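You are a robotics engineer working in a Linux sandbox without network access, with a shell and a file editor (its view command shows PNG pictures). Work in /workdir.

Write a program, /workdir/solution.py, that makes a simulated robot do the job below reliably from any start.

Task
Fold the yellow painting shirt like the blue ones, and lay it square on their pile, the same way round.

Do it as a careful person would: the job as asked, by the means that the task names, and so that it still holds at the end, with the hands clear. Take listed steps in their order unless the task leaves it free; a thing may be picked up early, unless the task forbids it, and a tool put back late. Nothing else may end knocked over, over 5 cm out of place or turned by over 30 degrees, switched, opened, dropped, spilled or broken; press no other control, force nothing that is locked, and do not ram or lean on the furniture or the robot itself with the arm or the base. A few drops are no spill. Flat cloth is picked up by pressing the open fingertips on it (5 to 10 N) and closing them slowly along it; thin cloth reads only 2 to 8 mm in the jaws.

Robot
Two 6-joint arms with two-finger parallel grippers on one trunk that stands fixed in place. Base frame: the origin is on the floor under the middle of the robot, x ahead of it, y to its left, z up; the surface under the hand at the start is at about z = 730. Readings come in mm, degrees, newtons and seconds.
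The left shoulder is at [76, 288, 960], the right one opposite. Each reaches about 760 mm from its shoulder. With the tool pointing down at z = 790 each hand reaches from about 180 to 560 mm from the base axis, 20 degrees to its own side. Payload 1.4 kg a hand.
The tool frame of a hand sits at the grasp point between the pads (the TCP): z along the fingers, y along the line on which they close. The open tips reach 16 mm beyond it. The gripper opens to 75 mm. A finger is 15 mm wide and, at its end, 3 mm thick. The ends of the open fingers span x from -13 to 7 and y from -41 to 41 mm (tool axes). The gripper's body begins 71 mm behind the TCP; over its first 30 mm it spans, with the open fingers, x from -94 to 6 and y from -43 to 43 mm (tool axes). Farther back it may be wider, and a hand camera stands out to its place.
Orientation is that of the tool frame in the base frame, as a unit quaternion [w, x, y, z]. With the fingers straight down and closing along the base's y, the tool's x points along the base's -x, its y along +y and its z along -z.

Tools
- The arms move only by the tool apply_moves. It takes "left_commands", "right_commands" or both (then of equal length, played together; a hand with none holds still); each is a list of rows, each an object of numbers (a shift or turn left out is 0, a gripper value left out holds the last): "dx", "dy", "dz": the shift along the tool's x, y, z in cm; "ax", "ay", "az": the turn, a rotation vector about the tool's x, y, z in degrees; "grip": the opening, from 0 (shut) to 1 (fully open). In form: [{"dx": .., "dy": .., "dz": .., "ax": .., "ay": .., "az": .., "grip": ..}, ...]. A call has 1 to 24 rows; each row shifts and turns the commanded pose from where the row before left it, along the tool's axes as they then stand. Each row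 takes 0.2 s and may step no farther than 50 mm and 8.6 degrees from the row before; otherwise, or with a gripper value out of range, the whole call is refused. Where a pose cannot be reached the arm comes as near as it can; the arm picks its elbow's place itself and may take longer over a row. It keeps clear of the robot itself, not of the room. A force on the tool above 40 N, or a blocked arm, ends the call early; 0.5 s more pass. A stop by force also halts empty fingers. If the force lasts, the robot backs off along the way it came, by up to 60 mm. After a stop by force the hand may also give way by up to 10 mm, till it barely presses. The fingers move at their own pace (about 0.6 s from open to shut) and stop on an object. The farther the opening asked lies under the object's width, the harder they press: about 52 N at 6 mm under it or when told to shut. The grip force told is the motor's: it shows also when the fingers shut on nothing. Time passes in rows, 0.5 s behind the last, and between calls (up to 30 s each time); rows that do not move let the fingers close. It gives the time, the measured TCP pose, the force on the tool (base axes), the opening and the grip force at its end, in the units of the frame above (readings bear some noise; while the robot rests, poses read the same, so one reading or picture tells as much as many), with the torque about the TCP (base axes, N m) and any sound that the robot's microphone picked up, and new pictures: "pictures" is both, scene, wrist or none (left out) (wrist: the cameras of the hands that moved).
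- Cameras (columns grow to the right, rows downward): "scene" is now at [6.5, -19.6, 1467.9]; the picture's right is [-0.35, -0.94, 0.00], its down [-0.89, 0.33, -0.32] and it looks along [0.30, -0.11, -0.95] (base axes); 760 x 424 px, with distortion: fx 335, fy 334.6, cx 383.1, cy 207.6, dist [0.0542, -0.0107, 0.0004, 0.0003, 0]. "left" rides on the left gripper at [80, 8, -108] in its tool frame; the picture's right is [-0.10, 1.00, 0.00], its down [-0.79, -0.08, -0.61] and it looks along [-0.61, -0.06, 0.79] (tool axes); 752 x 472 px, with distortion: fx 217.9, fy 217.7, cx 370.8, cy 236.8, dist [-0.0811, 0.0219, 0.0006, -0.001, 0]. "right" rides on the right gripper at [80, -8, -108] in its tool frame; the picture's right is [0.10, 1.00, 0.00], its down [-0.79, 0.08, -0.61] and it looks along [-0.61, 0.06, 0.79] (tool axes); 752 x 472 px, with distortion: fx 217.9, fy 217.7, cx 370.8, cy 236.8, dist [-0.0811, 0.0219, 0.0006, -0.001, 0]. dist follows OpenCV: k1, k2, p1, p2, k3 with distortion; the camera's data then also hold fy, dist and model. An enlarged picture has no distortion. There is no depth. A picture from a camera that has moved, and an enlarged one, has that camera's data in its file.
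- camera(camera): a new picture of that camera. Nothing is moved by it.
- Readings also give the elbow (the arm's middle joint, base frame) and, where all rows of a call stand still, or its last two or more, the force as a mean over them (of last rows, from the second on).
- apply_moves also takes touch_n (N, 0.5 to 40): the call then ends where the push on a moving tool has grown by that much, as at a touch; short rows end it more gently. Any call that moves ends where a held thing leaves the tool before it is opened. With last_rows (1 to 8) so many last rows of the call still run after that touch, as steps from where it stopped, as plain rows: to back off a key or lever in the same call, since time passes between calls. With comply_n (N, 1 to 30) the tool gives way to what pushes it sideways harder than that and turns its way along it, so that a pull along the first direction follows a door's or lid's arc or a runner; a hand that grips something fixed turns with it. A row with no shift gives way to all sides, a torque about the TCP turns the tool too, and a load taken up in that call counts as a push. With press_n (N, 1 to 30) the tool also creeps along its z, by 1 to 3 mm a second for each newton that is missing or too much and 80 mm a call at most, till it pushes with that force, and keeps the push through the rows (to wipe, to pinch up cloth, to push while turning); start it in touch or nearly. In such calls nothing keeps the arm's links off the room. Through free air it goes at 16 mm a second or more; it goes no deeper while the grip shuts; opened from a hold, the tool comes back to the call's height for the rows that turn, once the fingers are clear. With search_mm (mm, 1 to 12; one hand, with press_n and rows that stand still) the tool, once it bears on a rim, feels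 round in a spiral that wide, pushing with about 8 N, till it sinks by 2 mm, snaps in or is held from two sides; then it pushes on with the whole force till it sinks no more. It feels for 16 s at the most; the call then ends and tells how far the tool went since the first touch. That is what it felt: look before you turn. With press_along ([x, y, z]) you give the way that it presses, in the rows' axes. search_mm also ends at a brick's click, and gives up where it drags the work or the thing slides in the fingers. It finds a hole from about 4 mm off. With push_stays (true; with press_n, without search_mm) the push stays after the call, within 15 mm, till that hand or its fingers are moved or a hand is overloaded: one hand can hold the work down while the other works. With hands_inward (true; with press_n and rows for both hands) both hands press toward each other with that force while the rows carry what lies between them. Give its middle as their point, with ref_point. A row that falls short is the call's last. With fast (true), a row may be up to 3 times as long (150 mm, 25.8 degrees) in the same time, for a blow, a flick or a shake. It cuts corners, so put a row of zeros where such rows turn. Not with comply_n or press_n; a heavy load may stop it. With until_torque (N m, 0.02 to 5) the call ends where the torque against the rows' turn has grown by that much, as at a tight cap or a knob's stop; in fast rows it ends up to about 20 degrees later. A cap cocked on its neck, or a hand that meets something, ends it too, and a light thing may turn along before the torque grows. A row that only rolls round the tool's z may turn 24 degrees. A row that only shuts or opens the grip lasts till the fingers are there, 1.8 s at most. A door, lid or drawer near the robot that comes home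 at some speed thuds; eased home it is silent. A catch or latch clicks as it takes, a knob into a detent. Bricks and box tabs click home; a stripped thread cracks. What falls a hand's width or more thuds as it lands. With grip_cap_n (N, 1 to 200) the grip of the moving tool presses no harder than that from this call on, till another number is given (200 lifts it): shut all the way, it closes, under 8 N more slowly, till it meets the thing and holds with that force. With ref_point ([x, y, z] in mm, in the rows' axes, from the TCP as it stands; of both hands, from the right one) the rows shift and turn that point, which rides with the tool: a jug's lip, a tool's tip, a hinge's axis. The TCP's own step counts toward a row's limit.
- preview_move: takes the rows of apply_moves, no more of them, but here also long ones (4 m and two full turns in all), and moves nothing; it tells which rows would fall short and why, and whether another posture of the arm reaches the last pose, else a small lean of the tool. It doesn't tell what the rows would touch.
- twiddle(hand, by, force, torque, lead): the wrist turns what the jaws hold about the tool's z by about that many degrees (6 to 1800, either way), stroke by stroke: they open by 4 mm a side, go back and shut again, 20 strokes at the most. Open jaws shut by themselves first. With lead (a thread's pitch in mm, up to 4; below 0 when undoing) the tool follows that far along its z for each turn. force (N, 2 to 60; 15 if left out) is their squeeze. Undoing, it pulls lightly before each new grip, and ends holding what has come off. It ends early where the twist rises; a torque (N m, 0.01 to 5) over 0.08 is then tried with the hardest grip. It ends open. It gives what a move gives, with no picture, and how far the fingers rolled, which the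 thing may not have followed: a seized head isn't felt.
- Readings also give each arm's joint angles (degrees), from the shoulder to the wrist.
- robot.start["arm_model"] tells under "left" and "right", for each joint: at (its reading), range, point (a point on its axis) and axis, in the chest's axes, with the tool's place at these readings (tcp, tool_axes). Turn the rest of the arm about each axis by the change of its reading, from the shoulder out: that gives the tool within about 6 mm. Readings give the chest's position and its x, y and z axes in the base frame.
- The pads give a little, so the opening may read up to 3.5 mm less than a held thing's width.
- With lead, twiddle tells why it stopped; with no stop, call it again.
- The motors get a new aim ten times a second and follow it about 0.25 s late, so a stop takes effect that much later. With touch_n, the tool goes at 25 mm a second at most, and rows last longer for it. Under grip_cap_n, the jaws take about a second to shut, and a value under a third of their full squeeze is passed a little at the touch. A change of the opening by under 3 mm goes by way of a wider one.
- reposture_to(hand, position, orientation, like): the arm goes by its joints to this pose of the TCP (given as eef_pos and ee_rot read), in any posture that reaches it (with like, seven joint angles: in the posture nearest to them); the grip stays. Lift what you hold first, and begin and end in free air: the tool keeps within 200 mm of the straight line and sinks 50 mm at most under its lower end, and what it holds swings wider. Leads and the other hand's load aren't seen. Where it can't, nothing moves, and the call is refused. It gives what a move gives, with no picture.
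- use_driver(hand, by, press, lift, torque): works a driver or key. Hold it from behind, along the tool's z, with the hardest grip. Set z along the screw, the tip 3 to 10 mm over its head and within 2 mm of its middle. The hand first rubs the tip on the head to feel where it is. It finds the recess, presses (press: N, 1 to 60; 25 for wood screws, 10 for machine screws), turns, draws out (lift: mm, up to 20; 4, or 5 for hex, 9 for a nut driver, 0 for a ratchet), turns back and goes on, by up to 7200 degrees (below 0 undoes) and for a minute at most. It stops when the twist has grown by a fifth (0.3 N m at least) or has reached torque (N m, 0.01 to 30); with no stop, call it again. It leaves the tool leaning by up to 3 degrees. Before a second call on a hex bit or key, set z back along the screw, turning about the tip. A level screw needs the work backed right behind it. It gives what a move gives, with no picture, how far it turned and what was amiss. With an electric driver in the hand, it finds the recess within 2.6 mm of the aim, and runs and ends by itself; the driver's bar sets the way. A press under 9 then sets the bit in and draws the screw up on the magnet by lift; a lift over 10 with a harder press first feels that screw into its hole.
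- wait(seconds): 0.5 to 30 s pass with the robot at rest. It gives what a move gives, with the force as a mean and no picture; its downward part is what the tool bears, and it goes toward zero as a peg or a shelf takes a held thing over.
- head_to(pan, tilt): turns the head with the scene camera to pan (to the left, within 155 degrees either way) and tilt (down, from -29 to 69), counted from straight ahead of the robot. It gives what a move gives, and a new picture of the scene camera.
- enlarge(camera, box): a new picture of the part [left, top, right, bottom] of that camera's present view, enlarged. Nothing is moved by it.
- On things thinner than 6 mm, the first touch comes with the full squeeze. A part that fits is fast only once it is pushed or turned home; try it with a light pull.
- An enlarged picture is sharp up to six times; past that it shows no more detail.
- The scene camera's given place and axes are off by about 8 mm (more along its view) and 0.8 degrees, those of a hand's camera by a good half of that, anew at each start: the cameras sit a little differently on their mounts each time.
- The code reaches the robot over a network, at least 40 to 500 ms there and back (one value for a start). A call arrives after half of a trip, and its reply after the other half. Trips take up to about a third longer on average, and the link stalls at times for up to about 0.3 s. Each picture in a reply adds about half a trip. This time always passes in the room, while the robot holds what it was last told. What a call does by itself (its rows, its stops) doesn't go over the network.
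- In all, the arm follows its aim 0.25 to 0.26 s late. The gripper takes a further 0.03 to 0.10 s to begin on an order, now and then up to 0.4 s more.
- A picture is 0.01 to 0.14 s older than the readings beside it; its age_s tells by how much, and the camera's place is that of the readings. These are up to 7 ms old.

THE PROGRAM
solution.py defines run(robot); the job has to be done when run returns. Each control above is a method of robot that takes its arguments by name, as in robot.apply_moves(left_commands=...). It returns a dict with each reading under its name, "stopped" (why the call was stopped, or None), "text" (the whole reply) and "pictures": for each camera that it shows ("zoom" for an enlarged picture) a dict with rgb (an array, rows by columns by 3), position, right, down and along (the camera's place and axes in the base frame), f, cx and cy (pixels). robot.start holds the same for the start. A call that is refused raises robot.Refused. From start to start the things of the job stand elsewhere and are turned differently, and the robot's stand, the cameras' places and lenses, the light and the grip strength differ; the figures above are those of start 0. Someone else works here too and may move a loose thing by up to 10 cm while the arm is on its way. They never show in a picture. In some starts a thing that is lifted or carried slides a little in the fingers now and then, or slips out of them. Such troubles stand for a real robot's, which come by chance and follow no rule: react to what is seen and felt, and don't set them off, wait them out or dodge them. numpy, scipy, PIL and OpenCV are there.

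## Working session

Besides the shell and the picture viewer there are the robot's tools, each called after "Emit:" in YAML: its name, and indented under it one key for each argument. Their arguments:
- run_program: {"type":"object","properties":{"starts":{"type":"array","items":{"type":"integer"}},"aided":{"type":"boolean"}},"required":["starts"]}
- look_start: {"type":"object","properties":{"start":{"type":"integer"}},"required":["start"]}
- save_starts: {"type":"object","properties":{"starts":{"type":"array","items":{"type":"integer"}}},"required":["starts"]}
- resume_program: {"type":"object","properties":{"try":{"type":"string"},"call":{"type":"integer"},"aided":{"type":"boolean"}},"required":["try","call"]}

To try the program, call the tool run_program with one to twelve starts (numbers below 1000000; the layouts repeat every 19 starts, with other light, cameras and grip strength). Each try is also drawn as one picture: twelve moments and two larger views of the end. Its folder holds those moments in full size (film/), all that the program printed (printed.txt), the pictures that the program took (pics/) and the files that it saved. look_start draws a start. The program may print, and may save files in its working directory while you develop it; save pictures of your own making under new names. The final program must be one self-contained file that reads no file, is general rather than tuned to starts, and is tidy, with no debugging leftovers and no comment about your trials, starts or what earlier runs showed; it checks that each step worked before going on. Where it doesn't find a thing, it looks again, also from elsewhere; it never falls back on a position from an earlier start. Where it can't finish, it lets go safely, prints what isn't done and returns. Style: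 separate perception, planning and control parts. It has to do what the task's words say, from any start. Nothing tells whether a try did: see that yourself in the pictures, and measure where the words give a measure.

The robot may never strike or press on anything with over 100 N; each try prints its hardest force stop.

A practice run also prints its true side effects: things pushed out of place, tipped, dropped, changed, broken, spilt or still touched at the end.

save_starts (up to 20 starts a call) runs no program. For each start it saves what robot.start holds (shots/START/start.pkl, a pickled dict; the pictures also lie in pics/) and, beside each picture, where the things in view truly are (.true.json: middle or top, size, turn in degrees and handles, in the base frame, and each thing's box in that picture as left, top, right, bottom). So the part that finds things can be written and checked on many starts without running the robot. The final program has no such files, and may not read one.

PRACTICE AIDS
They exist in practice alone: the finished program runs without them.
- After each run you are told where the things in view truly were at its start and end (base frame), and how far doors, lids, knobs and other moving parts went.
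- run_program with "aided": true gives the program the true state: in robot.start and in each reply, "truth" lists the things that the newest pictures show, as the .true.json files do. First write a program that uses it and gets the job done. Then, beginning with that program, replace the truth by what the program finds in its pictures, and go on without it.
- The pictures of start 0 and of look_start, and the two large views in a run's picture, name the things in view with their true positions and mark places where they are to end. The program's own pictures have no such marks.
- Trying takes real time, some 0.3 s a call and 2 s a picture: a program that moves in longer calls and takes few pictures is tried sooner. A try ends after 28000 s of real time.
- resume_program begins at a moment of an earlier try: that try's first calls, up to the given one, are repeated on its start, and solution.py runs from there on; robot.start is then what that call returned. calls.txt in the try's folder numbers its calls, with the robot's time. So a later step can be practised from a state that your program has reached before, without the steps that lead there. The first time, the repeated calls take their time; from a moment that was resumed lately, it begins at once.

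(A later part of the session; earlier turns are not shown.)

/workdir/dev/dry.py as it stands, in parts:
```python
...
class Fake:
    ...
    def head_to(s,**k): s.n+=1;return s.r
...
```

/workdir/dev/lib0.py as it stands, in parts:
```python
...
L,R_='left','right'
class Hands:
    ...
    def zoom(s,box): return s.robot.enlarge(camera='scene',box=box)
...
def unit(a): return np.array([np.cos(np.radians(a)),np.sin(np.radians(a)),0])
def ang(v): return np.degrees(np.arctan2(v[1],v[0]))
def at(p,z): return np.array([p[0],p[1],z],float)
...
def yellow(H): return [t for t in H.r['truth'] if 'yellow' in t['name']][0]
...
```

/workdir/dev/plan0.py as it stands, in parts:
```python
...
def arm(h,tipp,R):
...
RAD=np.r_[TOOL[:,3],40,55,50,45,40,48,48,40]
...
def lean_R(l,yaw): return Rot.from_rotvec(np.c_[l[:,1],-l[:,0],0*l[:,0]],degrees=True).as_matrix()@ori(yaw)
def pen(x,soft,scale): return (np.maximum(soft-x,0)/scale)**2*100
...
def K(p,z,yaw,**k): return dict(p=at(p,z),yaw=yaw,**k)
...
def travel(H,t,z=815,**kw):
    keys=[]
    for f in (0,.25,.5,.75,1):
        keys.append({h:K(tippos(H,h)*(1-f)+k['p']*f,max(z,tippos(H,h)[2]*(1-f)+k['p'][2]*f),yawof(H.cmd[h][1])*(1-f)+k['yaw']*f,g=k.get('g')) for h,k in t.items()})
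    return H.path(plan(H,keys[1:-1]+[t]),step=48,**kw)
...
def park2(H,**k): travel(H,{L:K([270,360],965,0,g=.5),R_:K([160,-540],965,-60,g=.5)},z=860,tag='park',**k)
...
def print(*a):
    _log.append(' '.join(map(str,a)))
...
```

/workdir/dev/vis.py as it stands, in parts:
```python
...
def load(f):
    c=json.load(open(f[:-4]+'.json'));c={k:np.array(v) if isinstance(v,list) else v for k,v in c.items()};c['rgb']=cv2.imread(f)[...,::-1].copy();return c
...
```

View /workdir/pics/m.png

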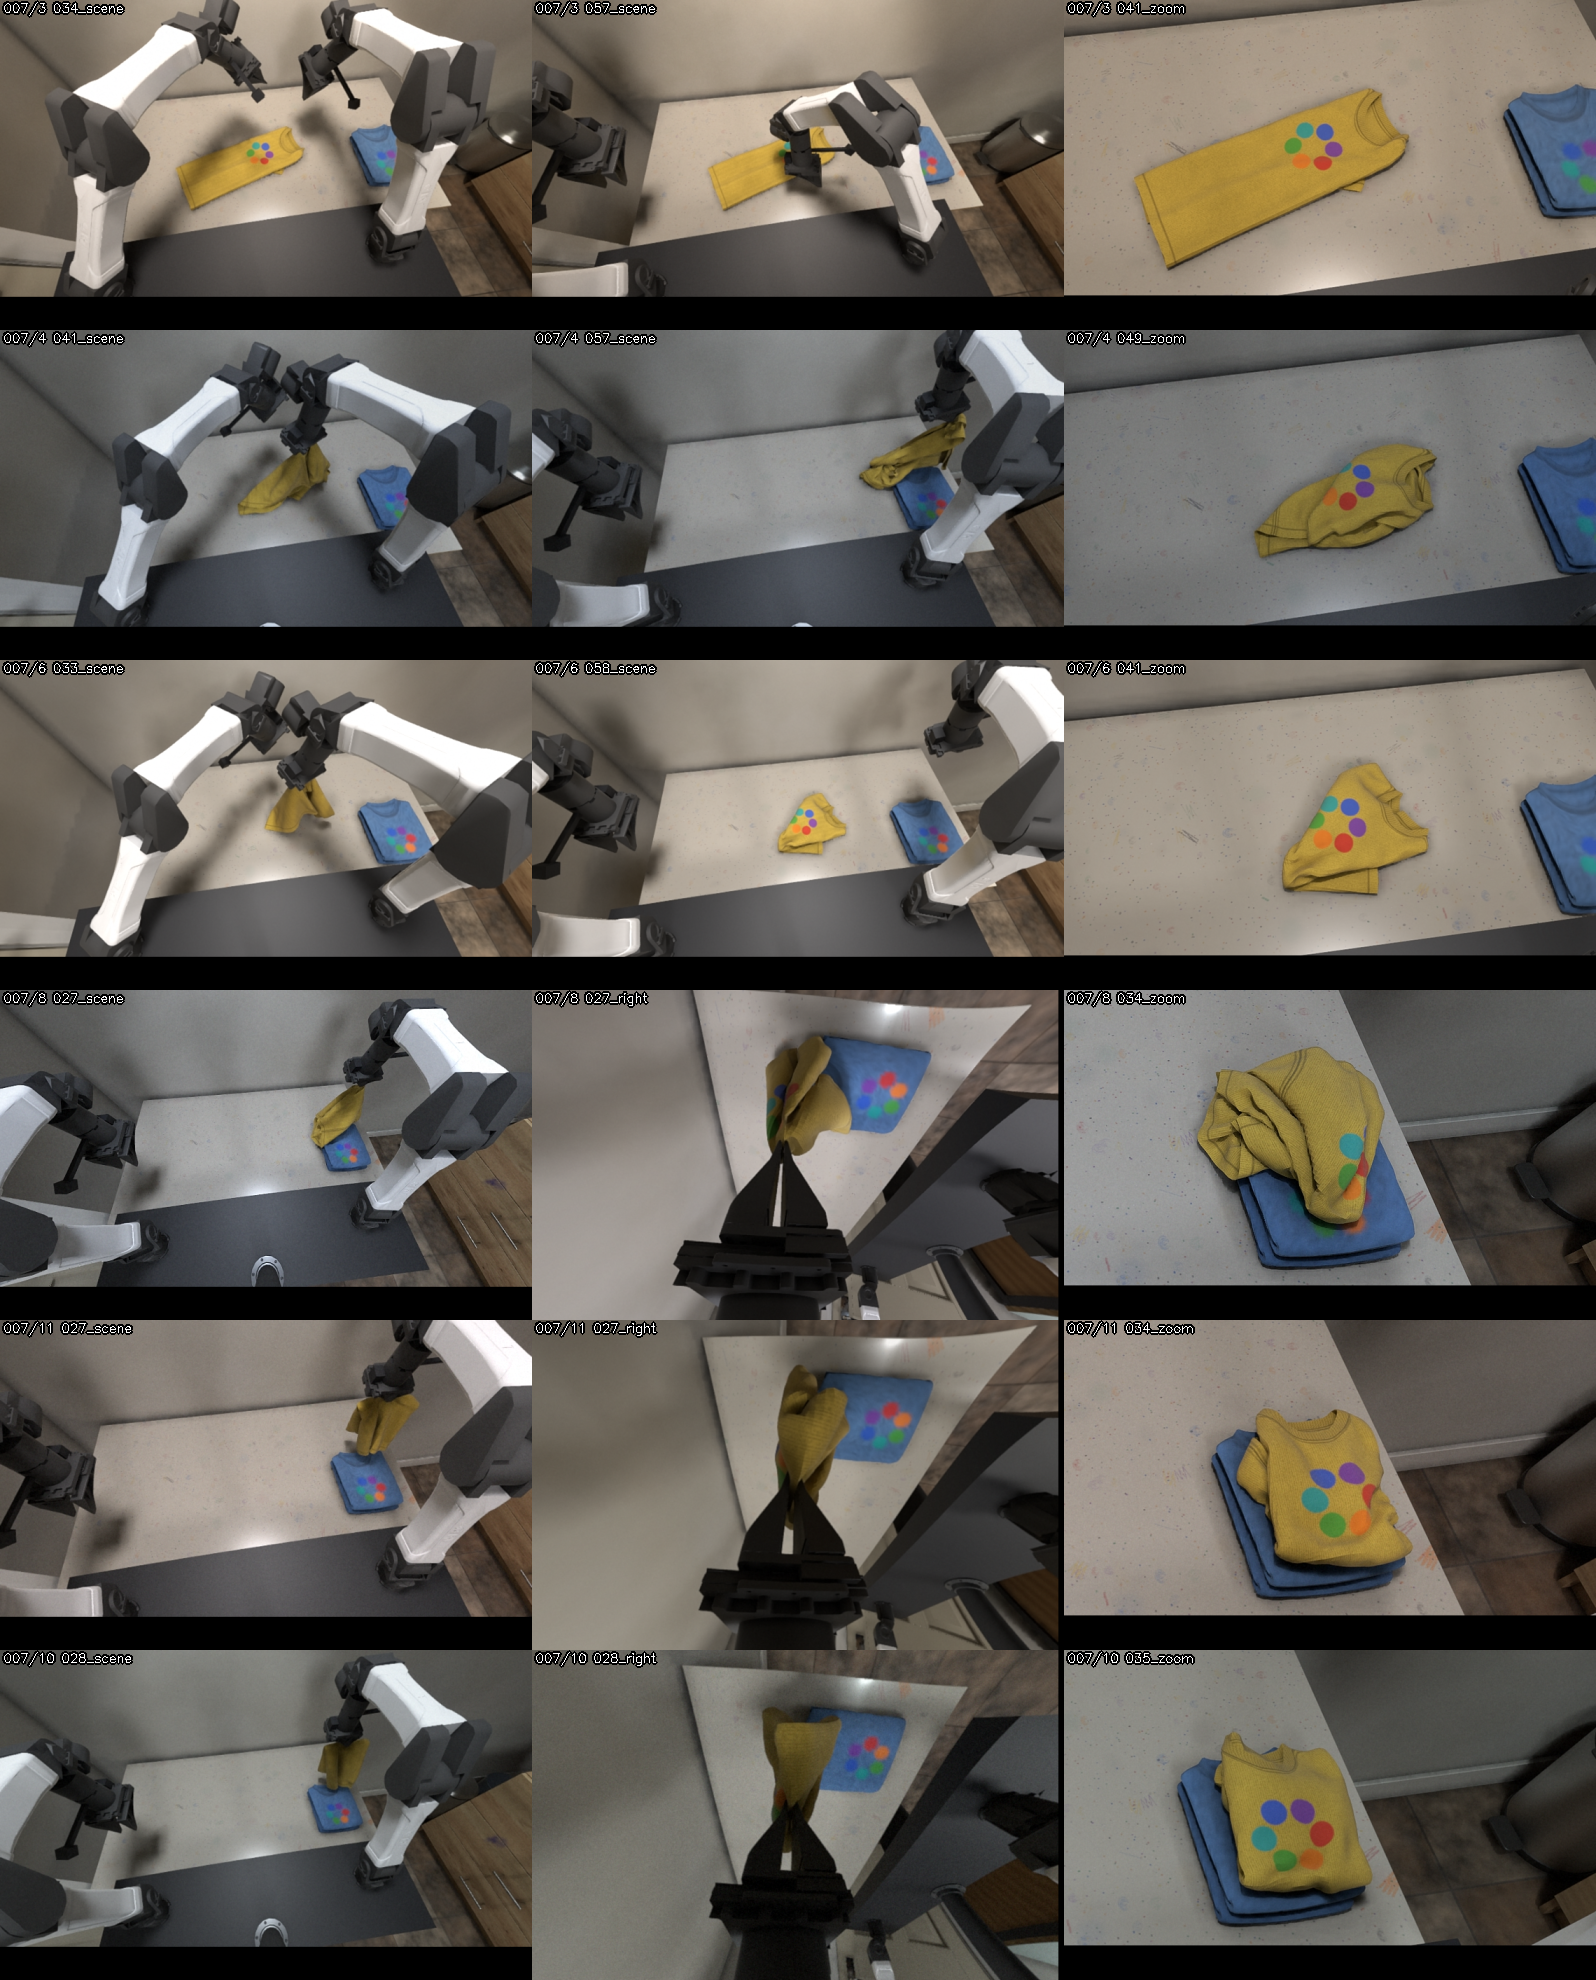

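```bash
cd /workdir && python3 - <<'E'
import cv2,glob,numpy as np
fs=['runs/007_start4/pics/%s.png'%n for n in('028_left','030_left','033_left','034_left','028_right','030_right')]
fs+=sorted(glob.glob('runs/007_start6/pics/*left.png'))[3:7]+sorted(glob.glob('runs/007_start6/pics/*right.png'))[3:5]
for s in (8,10,11): fs+=sorted(glob.glob(f'runs/007_start{s}/pics/*right.png'))[3:5]
out=[]
for f in fs:
    i=cv2.imread(f)[150:300,290:460];i=cv2.resize(i,None,fx=1.9,fy=1.9,interpolation=cv2.INTER_CUBIC);cv2.putText(i,f[9:].replace('pics/','')[:-4],(3,12),0,.42,(255,255,255),1);out.append(i)
cv2.imwrite('pics/m.png',np.vstack([np.hstack(out[i:i+6]) for i in range(0,18,6)]))
E
for s in 6 8 10 11 1; do echo == $s; grep -E "close|press" runs/007_start$s/log.txt | cut -c1-200; done
```

```text
== 6
   9.4 press  | l [ 216.8 -105.9  755.5] e[-1.7 -8.3 19.8] F[ 6.7 -7.   3.1] w31.5 g0.3 | r [ 575.4 -154.9  743.9] e[15.4  6.5 26.6] F[-7.5 -1.8  8.6] w31.1 g0.1
  16.4 close  | l [ 216.6 -104.3  755.2] e[-1.9 -6.7 19.5] F[ 0.3 -0.1  3.2] w2.1 g58.1 | r [ 576.9 -154.8  743.7] e[16.9  6.6 26.4] F[-2.7 -0.4  7. ] w2.9 g44.0
  54.6 press  | l [463.1  42.4 751.6] e[10.9 -6.  20.6] F[ 6.1 -4.2  6. ] w40.9 g0.1 | r [323.5  -9.3 747.4] e[ 9.3 11.1 14.3] F[2.  2.3 5.2] w40.7 g0.0
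  61.9 close  | l [456.4  43.3 750.4] e[ 4.2 -5.1 19.4] F[ 1.2 -1.6  6.6] w0.6 g0.8 | r [331.5  -5.4 747.5] e[17.3 15.  14.4] F[1.7 1.1 4.9] w2.7 g58.0
  65.8 press  | l [463.5  42.1 751.4] e[14.4 -8.2 26.2] F[ 8.9 -7.8  6.6] w40.5 g0.1
  77.4 close  | l [455.7  41.9 750.1] e[ 6.6 -8.4 24.9] F[ 0.5 -1.7  8.5] w1.7 g1.3
 108.4 press  | r [369.6  26.7 750.3] e[ 6.8  5.8 17.7] F[2.2 1.4 5.2] w44.7 g0.0
 110.4 close  | r [372.3  20.7 749.7] e[ 9.5 -0.2 17.1] F[ 1.4 -0.7  5.3] w0.0 g44.0
 114.1 press  | r [371.6  25.1 749.9] e[10.7  6.3 22.7] F[2.9 3.5 6.6] w45.4 g0.0
 116.1 close  | r [373.3  20.9 749.4] e[12.4  2.1 22.2] F[ 0.4 -1.   6.7] w0.0 g43.9
 119.8 press  | r [368.   26.2 750. ] e[ 9.1  9.5 27.7] F[4.1 3.9 8.4] w44.7 g0.0
 121.7 close  | r [371.8  18.5 749.2] e[12.9  1.8 26.9] F[-1.6 -3.4  9. ] w0.0 g39.4
== 8
   9.8 press  | l [262.1 -34.3 749.7] e[ 5.8 -8.4 14.3] F[ 3.1 -2.6  6.6] w37.1 g0.1 | r [624.9 -25.4 746.1] e[29.7 15.5 43.1] F[-4.1 -1.6  7.2] w38.0 g0.1
  12.3 close  | l [260.5 -33.3 749.3] e[ 4.2 -7.4 13.9] F[0.8 0.6 5.4] w3.2 g51.5 | r [624.9 -25.6 746.1] e[29.7 15.3 43.1] F[0.8 1.1 6. ] w2.3 g52.3
  43.9 press  | r [378.2  15.  752.9] e[ 9.1  7.4 18.6] F[6.9 7.8 5. ] w37.3 g0.1
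  46.1 close  | r [376.9  13.7 751.8] e[ 7.8  6.1 17.5] F[-1.8 -2.4  5.8] w2.1 g34.4
== 10
   8.7 press  | l [235.   47.9 750.1] e[-0.8 -2.5 11.4] F[-1.6  0.3  4.5] w31.5 g0.0 | r [593.6 -16.9 757.7] e[27.6 12.8 38.8] F[8.9 4.8 5.9] w31.1 g0.1
  10.3 close  | l [234.3  47.3 750.2] e[-1.5 -3.1 11.5] F[-0.2  0.6  4.8] w2.9 g50.1 | r [592.8 -16.  757.8] e[26.8 13.7 38.9] F[3.4 2.4 5.7] w2.7 g33.5
  40.2 press  | r [387.9  14.4 750.8] e[ 7.5  6.2 18.4] F[4.5 3.2 5.6] w52.7 g0.0
  47.0 close  | r [386.7  14.2 750.2] e[ 6.3  6.  17.8] F[0.1 0.5 5.9] w6.5 g22.8
== 11
   7.9 press  | l [235.  -28.3 751.7] e[-0.6 -7.8 14.4] F[ 3.  -1.7  4.5] w31.4 g0.1 | r [597.8 -60.4 745.5] e[24.7 10.  35.2] F[4.2 2.7 6.7] w31.1 g0.0
  10.2 close  | l [234.1 -26.3 751.8] e[-1.5 -5.8 14.5] F[-0.9  1.1  4.9] w2.0 g50.1 | r [598.4 -61.4 744.3] e[25.3  9.  34. ] F[-1.6 -0.1  5.4] w1.7 g40.6
  41.7 press  | r [388.7  32.1 753. ] e[ 7.9  5.2 19.6] F[-1.1  0.   7.4] w74.6 g0.0
  44.5 close  | r [386.2  28.8 752.4] e[ 5.4  1.9 19. ] F[-0.6 -0.9  5. ] w6.1 g28.5
== 1
   9.3 press  | l [211.6  16.7 748.2] e[-1.3 -3.6 12.8] F[-1.9  0.   5.9] w25.9 g0.1 | r [571.9  -9.1 755.8] e[23.6 15.7 36.2] F[3.2 2.4 7.5] w25.9 g0.3
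  11.9 close  | l [214.1  14.3 747.5] e[ 1.2 -6.  12.1] F[ 1.2 -2.   4.6] w0.0 g44.9 | r [572.   -9.4 755.3] e[23.7 15.4 35.7] F[1.1 0.4 7.2] w1.6 g39.2
  15.1 press  | l [213.   17.2 747.7] e[-0.3 -4.4 16.1] F[-3.2  2.9  8.8] w25.9 g0.0
  17.6 close  | l [214.6  15.1 747.8] e[ 1.3 -6.5 16.2] F[-0.8  0.8  5.7] w0.0 g34.2
  20.9 press  | l [214.   17.  747.5] e[ 0.3 -5.9 19.7] F[-3.4  0.8  9.2] w25.9 g0.0
  28.2 close  | l [216.   14.2 747.6] e[ 2.3 -8.7 19.8] F[0.  0.4 8.4] w0.0 g18.9
  65.4 press  | l [446.5   9.7 748.6] e[ 9.  -8.1 20.4] F[ 8.2 -6.8  4.6] w41.0 g0.2 | r [326.3 -40.2 762. ] e[20.5 18.3 20.6] F[1.8 1.3 2.3] w41.6 g0.0
  68.2 close  | l [445.9   9.5 747.8] e[ 8.4 -8.3 19.6] F[-2.9  0.6  5.6] w0.0 g44.5 | r [326.3 -43.8 761.4] e[20.5 14.7 20. ] F[-0.1 -0.3  4.9] w5.4 g40.9
  72.5 press  | l [446.   11.6 747.7] e[10.8 -8.3 25.3] F[ 3.2 -0.9  8.4] w41.6 g0.1
  75.1 close  | l [446.4  11.8 747.5] e[11.2 -8.1 25.1] F[ 1.2 -0.4  7.9] w0.0 g45.9
  79.4 press  | l [445.5  11.2 747.4] e[ 12.6 -10.9  31.3] F[ 7.7 -5.1  9.2] w41.3 g0.1
  81.6 close  | l [443.5  13.7 747.1] e[10.6 -8.4 31. ] F[ 3.3 -1.4 10.3] w0.0 g43.6
 114.7 close  | r [369.1  34.5 746.5] e[1.8 2.6 9. ] F[-5.9 -6.5  3.2] w0.0 g44.6
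```

View /workdir/pics/m.png

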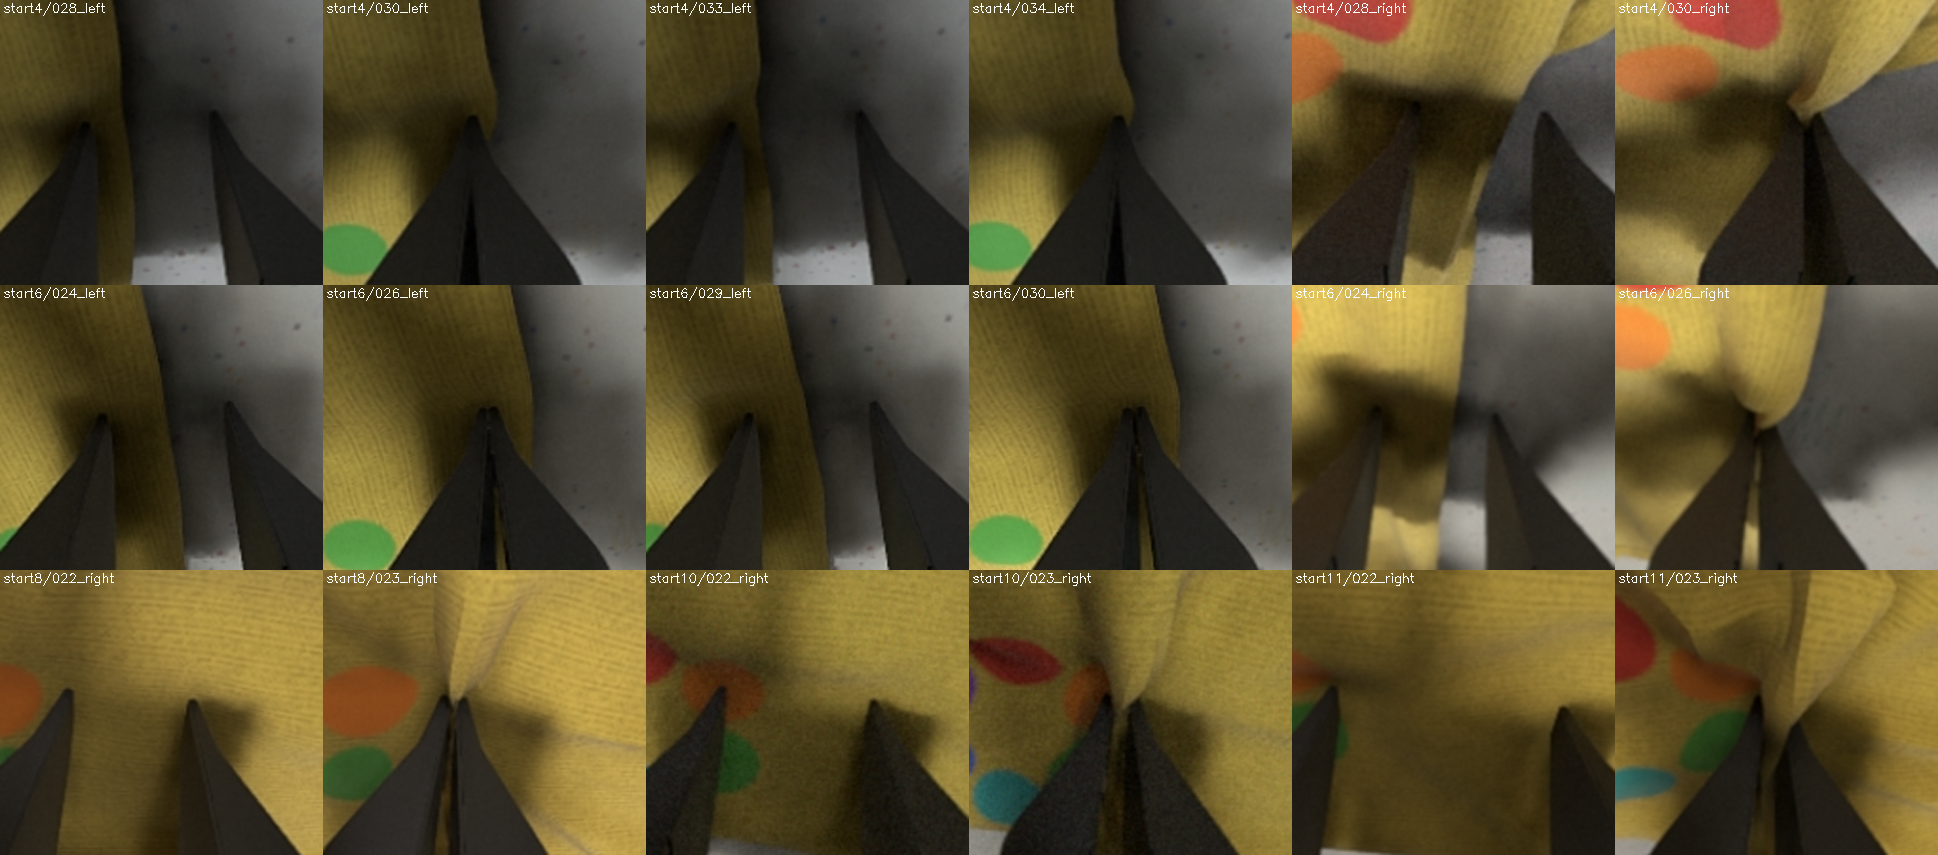

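```bash
cd /workdir && cat dev/vis.py dev/camerr.py dev/ik.py; grep "T {" runs/007_start10/log.txt | tail -3; cat runs/007_start10/pics/035_zoom.json; python3 - <<'E'
import pickle
s=pickle.load(open('shots/3/start.pkl','rb'));print(s.keys());print({k:v for k,v in s['pictures']['left'].items() if k!='rgb'});print(s['arm_model']['left'])
E
```

```text
import numpy as np,cv2,json
def load(f):
    c=json.load(open(f[:-4]+'.json'));c={k:np.array(v) if isinstance(v,list) else v for k,v in c.items()};c['rgb']=cv2.imread(f)[...,::-1].copy();return c
def project(c,P):
    d=np.asarray(P,float)-c['position'];z=d@c['along'];x=d@c['right']/z;y=d@c['down']/z
    if 'dist' in c:
        k1,k2,p1,p2,k3=c['dist'];r=x*x+y*y;g=1+k1*r+k2*r*r+k3*r**3
        x,y=x*g+2*p1*x*y+p2*(r+2*x*x),y*g+p1*(r+2*y*y)+2*p2*x*y
    return np.stack([c['cx']+c['f']*x,c['cy']+c.get('fy',c['f'])*y],-1)
def ray(c,uv):
    K=np.array([[c['f'],0,c['cx']],[0,c.get('fy',c['f']),c['cy']],[0,0,1]])
    p=cv2.undistortPointsIter(np.array(uv,float).reshape(-1,1,2),K,c.get('dist',np.zeros(5)),None,None,(3,50,1e-8)).reshape(-1,2)
    return p[:,:1]*c['right']+p[:,1:]*c['down']+c['along']
def hit(c,uv,z):
    d=ray(c,uv);return c['position']+d*((z-c['position'][2])/d[:,2:])
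def ortho(c,z=733,x=(120,800),y=(-650,450),s=1.):
    X,Y=np.meshgrid(np.arange(x[1],x[0],-s),np.arange(y[1],y[0],-s),indexing='ij')
    uv=project(c,np.stack([X,Y,X*0+z],-1)).astype(np.float32)
    im=cv2.remap(c['rgb'],uv[...,0],uv[...,1],cv2.INTER_LINEAR)[...,::-1].copy()
    for gx in range(100,900,100):
        for gy in range(-700,600,100):
            cv2.drawMarker(im,(int((y[1]-gy)/s),int((x[1]-gx)/s)),(255,0,255),0,6)
    return im
import sys;sys.path.insert(0,'dev')
from vis import *
import pickle
from scipy.optimize import least_squares
from scipy.spatial import cKDTree
from scipy.spatial.transform import Rotation as Rot
np.set_printoptions(precision=1,suppress=True,linewidth=200)
half=np.array([(0,166.5),(268,165),(255,201),(345,253),(403,163),(436,70),(450,53),(438,30),(435,0)])
poly=np.vstack([half,half[-2::-1]*[1,-1]])
def outline(t):
    c=np.array(t['own_corners'])[:,:2];o=(c[0]+c[1])/2;u=np.array(t['neck'][:2])-o;u/=np.linalg.norm(u);v=np.array([-u[1],u[0]])
    P=o+poly[:,:1]*u+poly[:,1:]*v
    return np.vstack([np.linspace(a,b,int(np.linalg.norm(a-b)*2)) for a,b in zip(P,np.roll(P,-1,0))]),o,u
def fit(c,O):
    hsv=cv2.cvtColor(cv2.GaussianBlur(c['rgb'],(3,3),0),cv2.COLOR_RGB2HSV);m=((hsv[...,1]>110)&(abs(hsv[...,0]-25.)<9)&(hsv[...,2]>50)).astype(np.uint8)
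    k=max(cv2.findContours(m,0,1)[0],key=cv2.contourArea)[:,0]
    dark=cv2.dilate(((hsv[...,2]<100)&(m==0)&(cv2.dilate(m,np.ones((5,5)))==0)).astype(np.uint8),np.ones((9,9)))
    k=k[(dark[k[:,1],k[:,0]]==0)&(k.min(1)>2)&(k[:,0]<m.shape[1]-3)]
    d=ray(c,k);T=cKDTree(O)
    def pts(x,d):
        dd=Rot.from_rotvec(x[3:],degrees=True).apply(d);p=c['position']+x[:3];return (p+dd*((733-p[2])/dd[:,2:]))[:,:2]
    x=np.zeros(6)
    for fs in (15,4,1.5): r=least_squares(lambda x:np.r_[T.query(pts(x,d))[0],x[:3]/4,x[3:]/2],x,loss='cauchy',f_scale=fs);x=r.x
    return x,np.median(r.fun[:-6]),len(k),pts
if __name__=='__main__':
  for i in range(19):
    s=pickle.load(open(f'shots/{i}/start.pkl','rb'));t=[t for t in json.load(open(f'shots/{i}/pics/000_scene.true.json'))['things'] if 'yellow' in t['name']][0]
    O,o,u=outline(t);out=[]
    for cam in ('scene','left','right'):
        c=s['pictures'][cam];x,res,n,pts=fit(c,O)
        if cam=='scene':
            p=np.r_[o+u*200,733];out.append('S %s r%.1f'%(pts(x,(p-c['position'])[None])[0]-p[:2],res))
        else:
            tcp=np.array(s[cam+'_eef_pos']);e=c['position']+x[:3]+Rot.from_rotvec(x[3:],degrees=True).apply(tcp-c['position'])-tcp
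            out.append('%s tip%s rot%s r%.1f'%(cam[0],e,x[3:],res))
    print(i,*out)
BASE={'left':np.array([60.,300,960]),'right':np.array([60.,-300,960])}
L1=264.;L2=np.hypot(245,60);A2=np.arctan2(60,245)
def _Rz(a): c,s=np.cos(a),np.sin(a);return np.array([[c,-s,0],[s,c,0],[0,0,1]])
def _Ry(a): c,s=np.cos(a),np.sin(a);return np.array([[c,0,s],[0,1,0],[-s,0,c]])
def ik(h,p,R):
    """returns margin(deg; <0 unreachable), joints, points (shoulder, elbow, j4, wrist)"""
    W=np.asarray(p,float)-166.3*R[:,2]-44*R[:,0];d=W-BASE[h];psi=np.arctan2(d[1],d[0]);Z=_Rz(psi)
    z=Z.T@R[:,2];th=np.arctan2(-z[2],z[0]);q5=np.arcsin(np.clip(z[1],-1,1))
    y=(Z@_Ry(th)@_Rz(q5)).T@R[:,1];q6=np.arctan2(y[2],y[1])
    r=np.hypot(d[0],d[1])-20-74*np.cos(th);v=d[2]+74*np.sin(th);D=np.hypot(r,v)
    over=max(0,D-(L1+L2-.01));D-=over
    q2=np.arctan2(r,v)-np.arccos(np.clip((L1**2+D**2-L2**2)/(2*L1*D),-1,1))
    bend=np.pi-np.arccos(np.clip((L1**2+L2**2-D**2)/(2*L1*L2),-1,1));q3=bend+A2
    q4=th-(q2+q3-np.pi/2)
    q=np.degrees([psi,q2,q3,q4,q5,q6])
    m=min(q[1]+88,118-q[1],175-q[2],np.degrees(bend)-12-over/3,88-abs(q[3]),88-abs(q[4]),118-abs(q[5]))
    P=[BASE[h]+Z@a for a in ([20,0,0],[20+L1*np.sin(q2),0,L1*np.cos(q2)],[20+r,0,v])]+[W]
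    return m,q,np.array(P)
TOOL=np.array([[-10,20,-25,14],[-10,-20,-25,14],[-12,28,-86,20],[-12,-28,-86,20],[-76,28,-86,20],[-76,-28,-86,20],[-44,0,-125,33],[-44,0,-166,36],[35,0,-115,12],[87,0,-117,27]],float)
def spheres(h,p,R,P):
    S=[np.c_[p+TOOL[:,:3]@R.T,TOOL[:,3]]]
    for a,b,n,r in ((P[0]*.5+P[1]*.5,P[1],3,40),(P[1],P[2],6,40),(P[2],P[3],2,48)):
        S.append(np.c_[np.linspace(a,b,n),np.full(n,r)])
    return np.vstack(S)
def slab_gap(S):
    d=np.maximum(np.maximum([-60,-400,868]-S[:,:3],S[:,:3]-[160,400,893]),0);return (np.linalg.norm(d,axis=1)-S[:,3]).min()
def arm_gap(A,B): return (np.linalg.norm(A[:,None,:3]-B[None,:,:3],axis=2)-A[:,None,3]-B[None,:,3]).min()
      T {'centre': [457.0, -346.0, 915.0], 'top_z': 1020.0, 'own_corners': [[462.0, -336.0, 773.0], [440.0, -366.0, 799.0], [479.0, -288.0, 880.0], [424.0, -390.0, 882.0]], 'lies_open': 0.1, 'neck': [484.0, -333.0, 817.0]}
      T {'centre': [344.0, -344.0, 795.0], 'top_z': 824.0, 'own_corners': [[459.0, -328.0, 783.0], [406.0, -373.0, 779.0], [398.0, -295.0, 812.0], [349.0, -369.0, 779.0]], 'lies_open': 0.2, 'neck': [452.0, -334.0, 788.0]}
      T {'centre': [346.0, -344.0, 795.0], 'top_z': 823.0, 'own_corners': [[462.0, -326.0, 782.0], [409.0, -372.0, 778.0], [401.0, -294.0, 810.0], [349.0, -369.0, 779.0]], 'lies_open': 0.2, 'neck': [453.0, -334.0, 784.0]}
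{"position": [25.2, -10.0, 1480.4], "right": [-0.1394, -0.9902, 0.0], "down": [-0.8576, 0.1207, -0.5], "along": [0.4951, -0.0697, -0.866], "f": 938.0, "cx": -27.6, "cy": 207.6, "age_s": 0.035}dict_keys(['stopped', 'text', 't', 'left_eef_pos', 'left_ee_rot', 'left_contact_force', 'left_wrist_torque', 'left_width', 'left_finger_force', 'left_joint angles', 'left_elbow', 'right_eef_pos', 'right_ee_rot', 'right_contact_force', 'right_wrist_torque', 'right_width', 'right_finger_force', 'right_joint angles', 'right_elbow', 'chest position', 'chest axes', 'head pan, tilt', 'pictures', 'arm_model'])
{'position': array([ 183.8,   85.1, 1100.9]), 'right': array([0.0989, 0.995 , 0.0023]), 'down': array([ 0.7846, -0.0795,  0.6149]), 'along': array([ 0.6121, -0.0591, -0.7885]), 'f': 217.9, 'cx': 370.8, 'cy': 236.8, 'fy': 217.7, 'dist': array([-0.0811,  0.0219,  0.0006, -0.001 ,  0.    ]), 'model': 'radial', 'age_s': 0.014}
{'at': [42.11, 13.32, 0.0, 86.85, 79.78, 90.3, 42.14], 'range': [[-148.0, 173.0], [-88.0, 118.0], [0.0, 0.0], [2.0, 175.0], [-88.0, 88.0], [2.0, 178.0], [-118.0, 118.0]], 'point': [[60.0, 300.0, -40.9], [74.8, 286.6, 0.0], [74.8, 286.6, 0.0], [119.9, 245.8, 256.9], [306.7, 77.0, 272.7], [336.1, 50.5, 198.7], [306.9, 77.1, 163.4]], 'axis': [[0.0, 0.0, -1.0], [0.6706, 0.7419, 0.0], [0.0, 0.0, 0.0], [0.6706, 0.7419, 0.0], [0.6706, 0.7419, 0.0], [0.7419, -0.6706, 0.001], [-0.0043, -0.0033, 1.0]], 'slides': [False, False, False, False, False, False, False], 'tcp': [263.5, 77.5, 32.2], 'tool_axes': [[-1.0, -0.0006, -0.0043], [-0.0006, 1.0, 0.0033], [0.0043, 0.0033, -1.0]]}
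```

View /workdir/runs/007_start10/film.png

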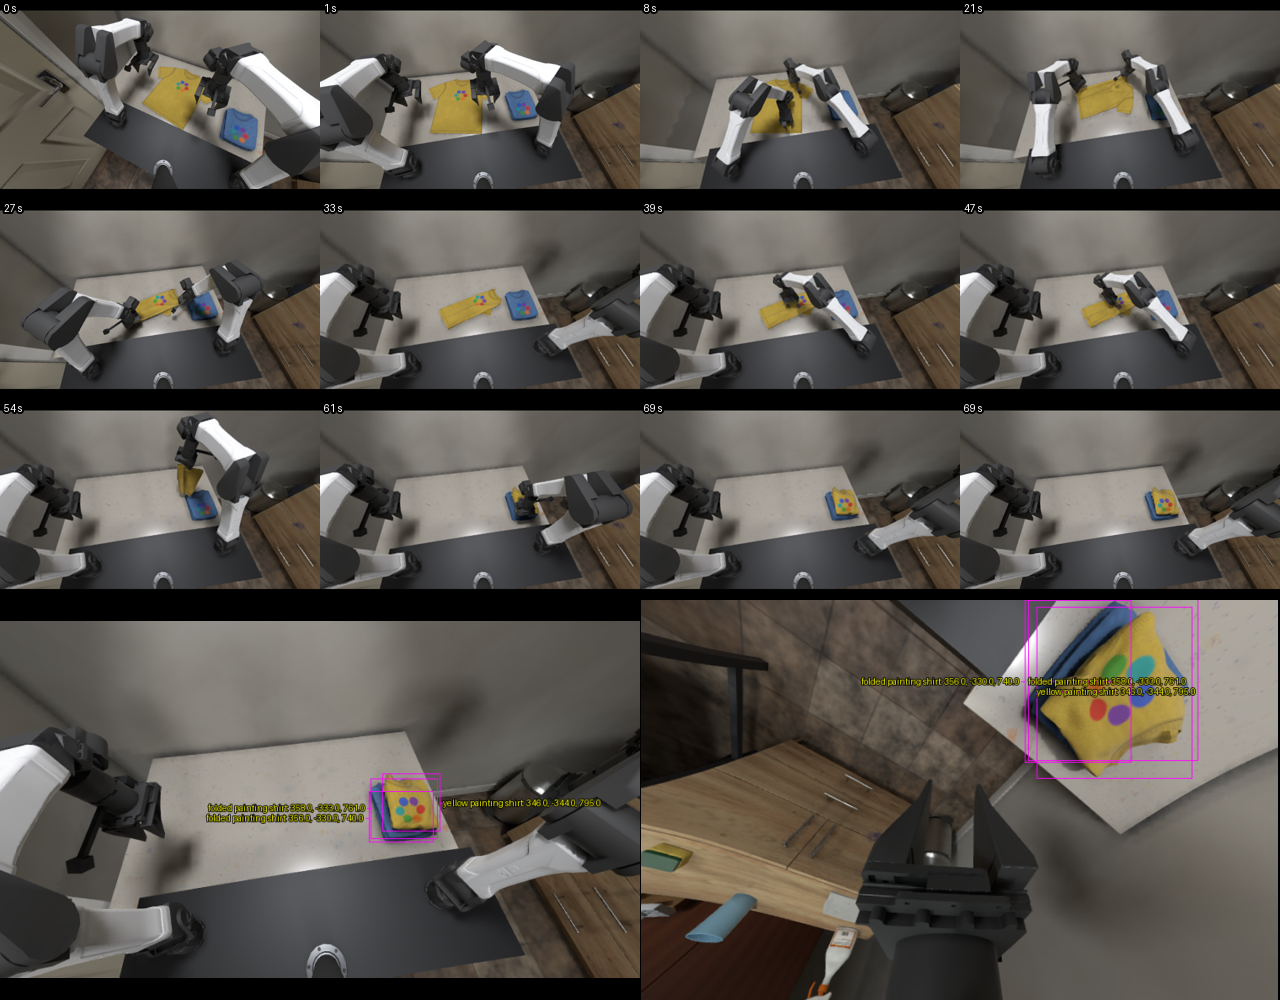

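```bash
cd /workdir && cat > /tmp/reach.py <<'E'
import json
exec(open('dev/lib0.py').read());import builtins
exec(open('dev/plan0.py').read());print=builtins.print
def best(h,p,yaws):
    out=[]
    for yaw in yaws:
        l=np.arange(-44,61,2)[:,None]*unit(yaw)[:2];R=lean_R(l,yaw);m,C=arm(h,at(p,732),R)
        slab=(np.linalg.norm(np.maximum(np.maximum([-60,-400,868]-C,C-[160,400,893]),0),axis=2)-RAD).min(1);tab=(C[...,2]-RAD).min(1)-730
        c=pen(m,12,2)+pen(slab,25,5)+pen(tab,25,5)+.2*(l**2).sum(1);i=c.argmin();out.append((c[i],yaw,-44+2*i))
    return min(out)
for i in range(19):
    T=json.load(open(f'shots/{i}/pics/000_scene.true.json'))['things'];y=[t for t in T if 'yellow' in t['name']][0];pl=[t['centre'] for t in T if 'folded' in t['name']]
    c=np.array(y['own_corners']);o=at((c[0]+c[1])/2,0);a=ang(np.array(y['neck'])-o);u=unit(a);v=unit(a+90);s='%2d o%s a%3.0f pile%s'%(i,o[:2],a,pl[0][:2] if pl else '')
    for sg,hh,sh in((1,L,R_),(-1,R_,L)):
        s+=' | hem c%5.0f y%4.0f l%3.0f'%best(hh,o+u*28-sg*v*94,[a+sg*k for k in(-15,0,15)])+' sh c%5.0f y%4.0f l%3.0f'%best(sh,o+u*400-sg*v*94,[a+sg*k for k in(0,20)])
    print(s)
E
python3 /tmp/reach.py
```

```text
 0 o[174.5 -93.5] a  3 pile[308.0, -483.0] | hem c 2206 y  18 l 14 sh c   39 y   3 l 14 | hem c  549 y   3 l-38 sh c  135 y -17 l 26
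 1 o[185.  96.] a -4 pile[308.0, -383.0] | hem c  305 y  -4 l-36 sh c  135 y  16 l 26 | hem c 1501 y  -4 l 16 sh c   65 y  -4 l 18
 2 o[240.5   8.5] a -8 pile[358.0, -483.0] | hem c   67 y  -8 l-18 sh c  135 y  12 l 26 | hem c    8 y -23 l -6 sh c  322 y -28 l 38
 3 o[258.5  13.5] a -1 pile[358.0, -483.0] | hem c    7 y -16 l -6 sh c  290 y  19 l 38 | hem c    7 y -16 l -6 sh c  262 y -21 l 36
 4 o[209.  -4.] a  3 pile[308.0, -483.0] | hem c  115 y  18 l-24 sh c  157 y  23 l 28 | hem c  146 y -12 l-26 sh c  115 y -17 l 24
 5 o[258.   85.5] a  5 pile[408.0, -383.0] | hem c    1 y  20 l -2 sh c 4560 y  25 l 48 | hem c  118 y   5 l 24 sh c  157 y   5 l 28
 6 o[198.5 -24. ] a -7 pile[308.0, -483.0] | hem c  262 y   8 l-32 sh c   51 y  13 l 16 | hem c  115 y -22 l-24 sh c  210 y -27 l 32
 7 o[189.   70.5] a  3 pile[358.0, -383.0] | hem c  181 y  18 l-30 sh c  205 y  23 l 32 | hem c 2206 y -12 l 14 sh c   39 y -17 l 14
 8 o[230.   50.5] a  2 pile[358.0, -383.0] | hem c   51 y  17 l-16 sh c  265 y  22 l 36 | hem c  214 y -13 l-16 sh c  135 y -18 l 26
 9 o[187.5 108. ] a -4 pile[308.0, -383.0] | hem c  259 y -19 l-34 sh c  157 y  16 l 28 | hem c 1501 y  11 l 16 sh c   65 y -24 l 18
10 o[219.  135.5] a-10 pile[358.0, -333.0] | hem c  146 y -25 l-26 sh c  201 y  10 l 30 | hem c 2234 y   5 l 28 sh c  135 y -30 l 26
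11 o[212.5  54. ] a -5 pile[358.0, -383.0] | hem c  136 y -20 l-26 sh c  142 y  15 l 26 | hem c   83 y -20 l-20 sh c  135 y -25 l 26
12 o[215. -93.] a 10 pile[358.0, -483.0] | hem c  222 y  -5 l 22 sh c  157 y  10 l 28 | hem c  159 y  25 l-28 sh c  135 y -10 l 26
13 o[183. 181.] a -2 pile[308.0, -333.0] | hem c  305 y -17 l-36 sh c  374 y  18 l 38 | hem c25085 y  13 l 22 sh c   39 y -22 l 14
14 o[241.   28.5] a  8 pile[358.0, -383.0] | hem c    7 y  23 l -6 sh c  954 y  28 l 42 | hem c  111 y  -7 l-18 sh c  115 y -12 l 24
15 o[177.5  41.5] a -2 pile[358.0, -433.0] | hem c  395 y  -2 l-36 sh c   95 y  18 l 20 | hem c  272 y -17 l-34 sh c   65 y -22 l 18
16 o[274.  91.] a-10 pile[408.0, -383.0] | hem c    3 y -25 l -4 sh c  290 y  10 l 38 | hem c   97 y   5 l 22 sh c  555 y -10 l 40
17 o[229.5 170. ] a -4 pile[358.0, -333.0] | hem c   80 y -19 l-20 sh c 1732 y  16 l 44 | hem c14133 y  11 l 32 sh c  115 y  -4 l 24
18 o[249.  53.] a -5 pile[358.0, -433.0] | hem c   29 y -20 l-12 sh c  231 y  15 l 34 | hem c    7 y -20 l -6 sh c  251 y -25 l 34
```

```bash
cd /workdir && cat > dev/e5.py <<'E'
def run0(robot):
    import pickle
    H=Hands(robot);real=hasattr(robot,'twiddle');D=[]
    y=yellow(H);c=np.array(y['own_corners']);o=at((c[0]+c[1])/2,0);a=ang(np.array(y['neck'])-o);u=unit(a);v=unit(a+90)
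    pile=[t for t in H.r['truth'] if 'folded' in t['name']][0]['centre'];T=H.r['truth']
    robot.head_to(pan=-8,tilt=60)
    cam=robot.start['pictures']['scene'];f=cam['f']
    park2(H)
    for b in((.05,-.22,.85,.23),(-.62,-.28,.5,.34),(-.62,-.36,.85,.4)): D.append(('zoom',None,H.zoom([int(cam['cx']+x*f) if i%2==0 else int(cam['cy']+x*f) for i,x in enumerate(b)])))
    for h,s in((L,1),(R_,-1)):
        P=[('hem',o+u*40-s*v*94,800,a,0),('sh',o+u*400+s*v*94,810,a-s*15,0),('a',[300,s*170],850,s*-55,20),('a',[450,s*90],830,s*20,-15),('a',[340,-s*30],830,-s*20,15),('a',[520,s*100],900,-s*60,25),('a',[400,0],950,-s*110,0),('a',[380,s*100],850,s*50,0),('a',[300,s*170],850,s*-55,20)]
        if h==R_: P+=[('pile',[pile[0]-95,pile[1]],860,-90,0),('pile',[pile[0]-95,pile[1]],860,60,0),('pile',[pile[0]+130,pile[1]],1010,-90,0)]
        for n,p,z,yaw,l in P:
            travel(H,{h:K(p,z,yaw,lean=(l,0),g=.5,level=n in('hem','sh'))},z=860,pictures='wrist');D.append((n,h,H.r))
        travel(H,{h:K([270,360],965,0) if h==L else K([160,-540],965,-60)},z=900)
    if real: pickle.dump((T,D),open('data.pkl','wb'))
E
cat dev/lib0.py dev/plan0.py dev/e5.py > solution.py && python3 dev/dry.py 3 4 11 18 2 12
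```

```text
== start 3
   t 87 calls 28
== start 4
   t 85 calls 28
== start 11
   t 86 calls 28
== start 18
   t 87 calls 28
== start 2
   t 86 calls 28
== start 12
   t 86 calls 28
```

Emit:
run_program:
  starts: [3,4,11,18,2,12]
  aided: true

```text
start 3: the program ran to its end; ended at 94 s after 28 calls; force stops 0; side effects: none; picture: runs/008_start3/film.png
truly, at the start (base frame, mm): yellow painting shirt middle [490.0, 10.0, 732.0], its own corners (two of the hem, then the upper outer ends) [[261.0, 180.0, 732.0], [256.0, -153.0, 732.0], [601.0, -244.0, 733.0], [608.0, 260.0, 733.0]], the middle of its top edge [693.0, 7.0, 732.0], 100% lying open; folded painting shirt middle [358.0, -483.0, 761.0], turned -89.0 degrees; folded painting shirt middle [356.0, -480.0, 740.0], turned -91.0 degrees
truly, at the end (base frame, mm): yellow painting shirt middle [490.0, 10.0, 732.0], its own corners (two of the hem, then the upper outer ends) [[261.0, 180.0, 732.0], [256.0, -153.0, 732.0], [601.0, -244.0, 733.0], [608.0, 260.0, 733.0]], the middle of its top edge [693.0, 7.0, 732.0], 100% lying open; folded painting shirt middle [358.0, -483.0, 761.0], turned -89.0 degrees; folded painting shirt middle [356.0, -480.0, 740.0], turned -91.0 degrees
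truly, parts that move: door lever turns from 0 (shut) to 40 (open) degrees: -0 at the start, -0 to -0 on the way, -0 at the end

start 4: the program ran to its end; ended at 105 s after 28 calls; force stops 0; side effects: none; picture: runs/008_start4/film.png
truly, at the start (base frame, mm): yellow painting shirt middle [440.0, 7.0, 732.0], its own corners (two of the hem, then the upper outer ends) [[201.0, 162.0, 732.0], [217.0, -170.0, 732.0], [567.0, -239.0, 732.0], [542.0, 265.0, 733.0]], the middle of its top edge [643.0, 17.0, 732.0], 100% lying open; folded painting shirt middle [308.0, -483.0, 761.0], turned -89.0 degrees; folded painting shirt middle [306.0, -480.0, 740.0], turned -91.0 degrees
truly, at the end (base frame, mm): yellow painting shirt middle [440.0, 7.0, 732.0], its own corners (two of the hem, then the upper outer ends) [[201.0, 162.0, 732.0], [217.0, -170.0, 732.0], [567.0, -239.0, 732.0], [542.0, 265.0, 733.0]], the middle of its top edge [643.0, 17.0, 732.0], 100% lying open; folded painting shirt middle [308.0, -483.0, 761.0], turned -89.0 degrees; folded painting shirt middle [306.0, -480.0, 740.0], turned -91.0 degrees
truly, parts that move: door lever turns from 0 (shut) to 40 (open) degrees: -0 at the start, -0 to -0 on the way, -0 at the end

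start 11: the program ran to its end; ended at 95 s after 28 calls; force stops 0; side effects: none; picture: runs/008_start11/film.png
truly, at the start (base frame, mm): yellow painting shirt middle [443.0, 35.0, 732.0], its own corners (two of the hem, then the upper outer ends) [[226.0, 220.0, 732.0], [199.0, -112.0, 732.0], [537.0, -225.0, 733.0], [578.0, 278.0, 733.0]], the middle of its top edge [645.0, 19.0, 732.0], 100% lying open; folded painting shirt middle [358.0, -383.0, 761.0], turned -89.0 degrees; folded painting shirt middle [356.0, -380.0, 740.0], turned -91.0 degrees
truly, at the end (base frame, mm): yellow painting shirt middle [443.0, 35.0, 732.0], its own corners (two of the hem, then the upper outer ends) [[226.0, 220.0, 732.0], [199.0, -112.0, 732.0], [537.0, -225.0, 733.0], [578.0, 278.0, 733.0]], the middle of its top edge [645.0, 19.0, 732.0], 100% lying open; folded painting shirt middle [358.0, -383.0, 761.0], turned -89.0 degrees; folded painting shirt middle [356.0, -380.0, 740.0], turned -91.0 degrees
truly, parts that move: door lever turns from 0 (shut) to 40 (open) degrees: -0 at the start, -0 to -0 on the way, -0 at the end

start 18: the program ran to its end; ended at 93 s after 28 calls; force stops 0; side effects: none; picture: runs/008_start18/film.png
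truly, at the start (base frame, mm): yellow painting shirt middle [480.0, 33.0, 732.0], its own corners (two of the hem, then the upper outer ends) [[263.0, 219.0, 732.0], [235.0, -113.0, 732.0], [573.0, -228.0, 733.0], [616.0, 275.0, 733.0]], the middle of its top edge [682.0, 16.0, 732.0], 100% lying open; folded painting shirt middle [358.0, -433.0, 761.0], turned -89.0 degrees; folded painting shirt middle [356.0, -430.0, 740.0], turned -91.0 degrees
truly, at the end (base frame, mm): yellow painting shirt middle [480.0, 33.0, 732.0], its own corners (two of the hem, then the upper outer ends) [[263.0, 219.0, 732.0], [235.0, -113.0, 732.0], [573.0, -228.0, 733.0], [616.0, 275.0, 733.0]], the middle of its top edge [682.0, 16.0, 732.0], 100% lying open; folded painting shirt middle [358.0, -433.0, 761.0], turned -89.0 degrees; folded painting shirt middle [356.0, -430.0, 740.0], turned -91.0 degrees
truly, parts that move: door lever turns from 0 (shut) to 40 (open) degrees: -0 at the start, -0 to -0 on the way, -0 at the end

start 2: the program ran to its end; ended at 92 s after 28 calls; force stops 0; side effects: none; picture: runs/008_start2/film.png
truly, at the start (base frame, mm): yellow painting shirt middle [470.0, -23.0, 732.0], its own corners (two of the hem, then the upper outer ends) [[263.0, 173.0, 732.0], [218.0, -156.0, 732.0], [549.0, -289.0, 733.0], [618.0, 211.0, 733.0]], the middle of its top edge [671.0, -51.0, 732.0], 100% lying open; folded painting shirt middle [358.0, -483.0, 761.0], turned -89.0 degrees; folded painting shirt middle [356.0, -480.0, 740.0], turned -91.0 degrees
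truly, at the end (base frame, mm): yellow painting shirt middle [470.0, -23.0, 732.0], its own corners (two of the hem, then the upper outer ends) [[263.0, 173.0, 732.0], [218.0, -156.0, 732.0], [549.0, -289.0, 733.0], [618.0, 211.0, 733.0]], the middle of its top edge [671.0, -51.0, 732.0], 100% lying open; door lever middle [39.0, 501.0, 1021.0], turned to -0.0 degrees (shut 0.0, open 40.0); folded painting shirt middle [358.0, -483.0, 761.0], turned -89.0 degrees; folded painting shirt middle [356.0, -480.0, 740.0], turned -91.0 degrees
truly, parts that move: door lever turns from 0 (shut) to 40 (open) degrees: -0 at the start, -0 to -0 on the way, -0 at the end

start 12: the program ran to its end; ended at 93 s after 28 calls; force stops 0; side effects: none; picture: runs/008_start12/film.png
truly, at the start (base frame, mm): yellow painting shirt middle [443.0, -54.0, 732.0], its own corners (two of the hem, then the upper outer ends) [[187.0, 71.0, 732.0], [243.0, -257.0, 732.0], [599.0, -283.0, 733.0], [513.0, 214.0, 733.0]], the middle of its top edge [643.0, -20.0, 732.0], 100% lying open; folded painting shirt middle [358.0, -483.0, 761.0], turned -89.0 degrees; folded painting shirt middle [356.0, -480.0, 740.0], turned -91.0 degrees
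truly, at the end (base frame, mm): yellow painting shirt middle [443.0, -54.0, 732.0], its own corners (two of the hem, then the upper outer ends) [[187.0, 71.0, 732.0], [243.0, -257.0, 732.0], [599.0, -283.0, 733.0], [513.0, 214.0, 733.0]], the middle of its top edge [643.0, -20.0, 732.0], 100% lying open; folded painting shirt middle [358.0, -483.0, 761.0], turned -89.0 degrees; folded painting shirt middle [356.0, -480.0, 740.0], turned -91.0 degrees
truly, parts that move: door lever turns from 0 (shut) to 40 (open) degrees: -0 at the start, -0 to -0 on the way, -0 at the end
```

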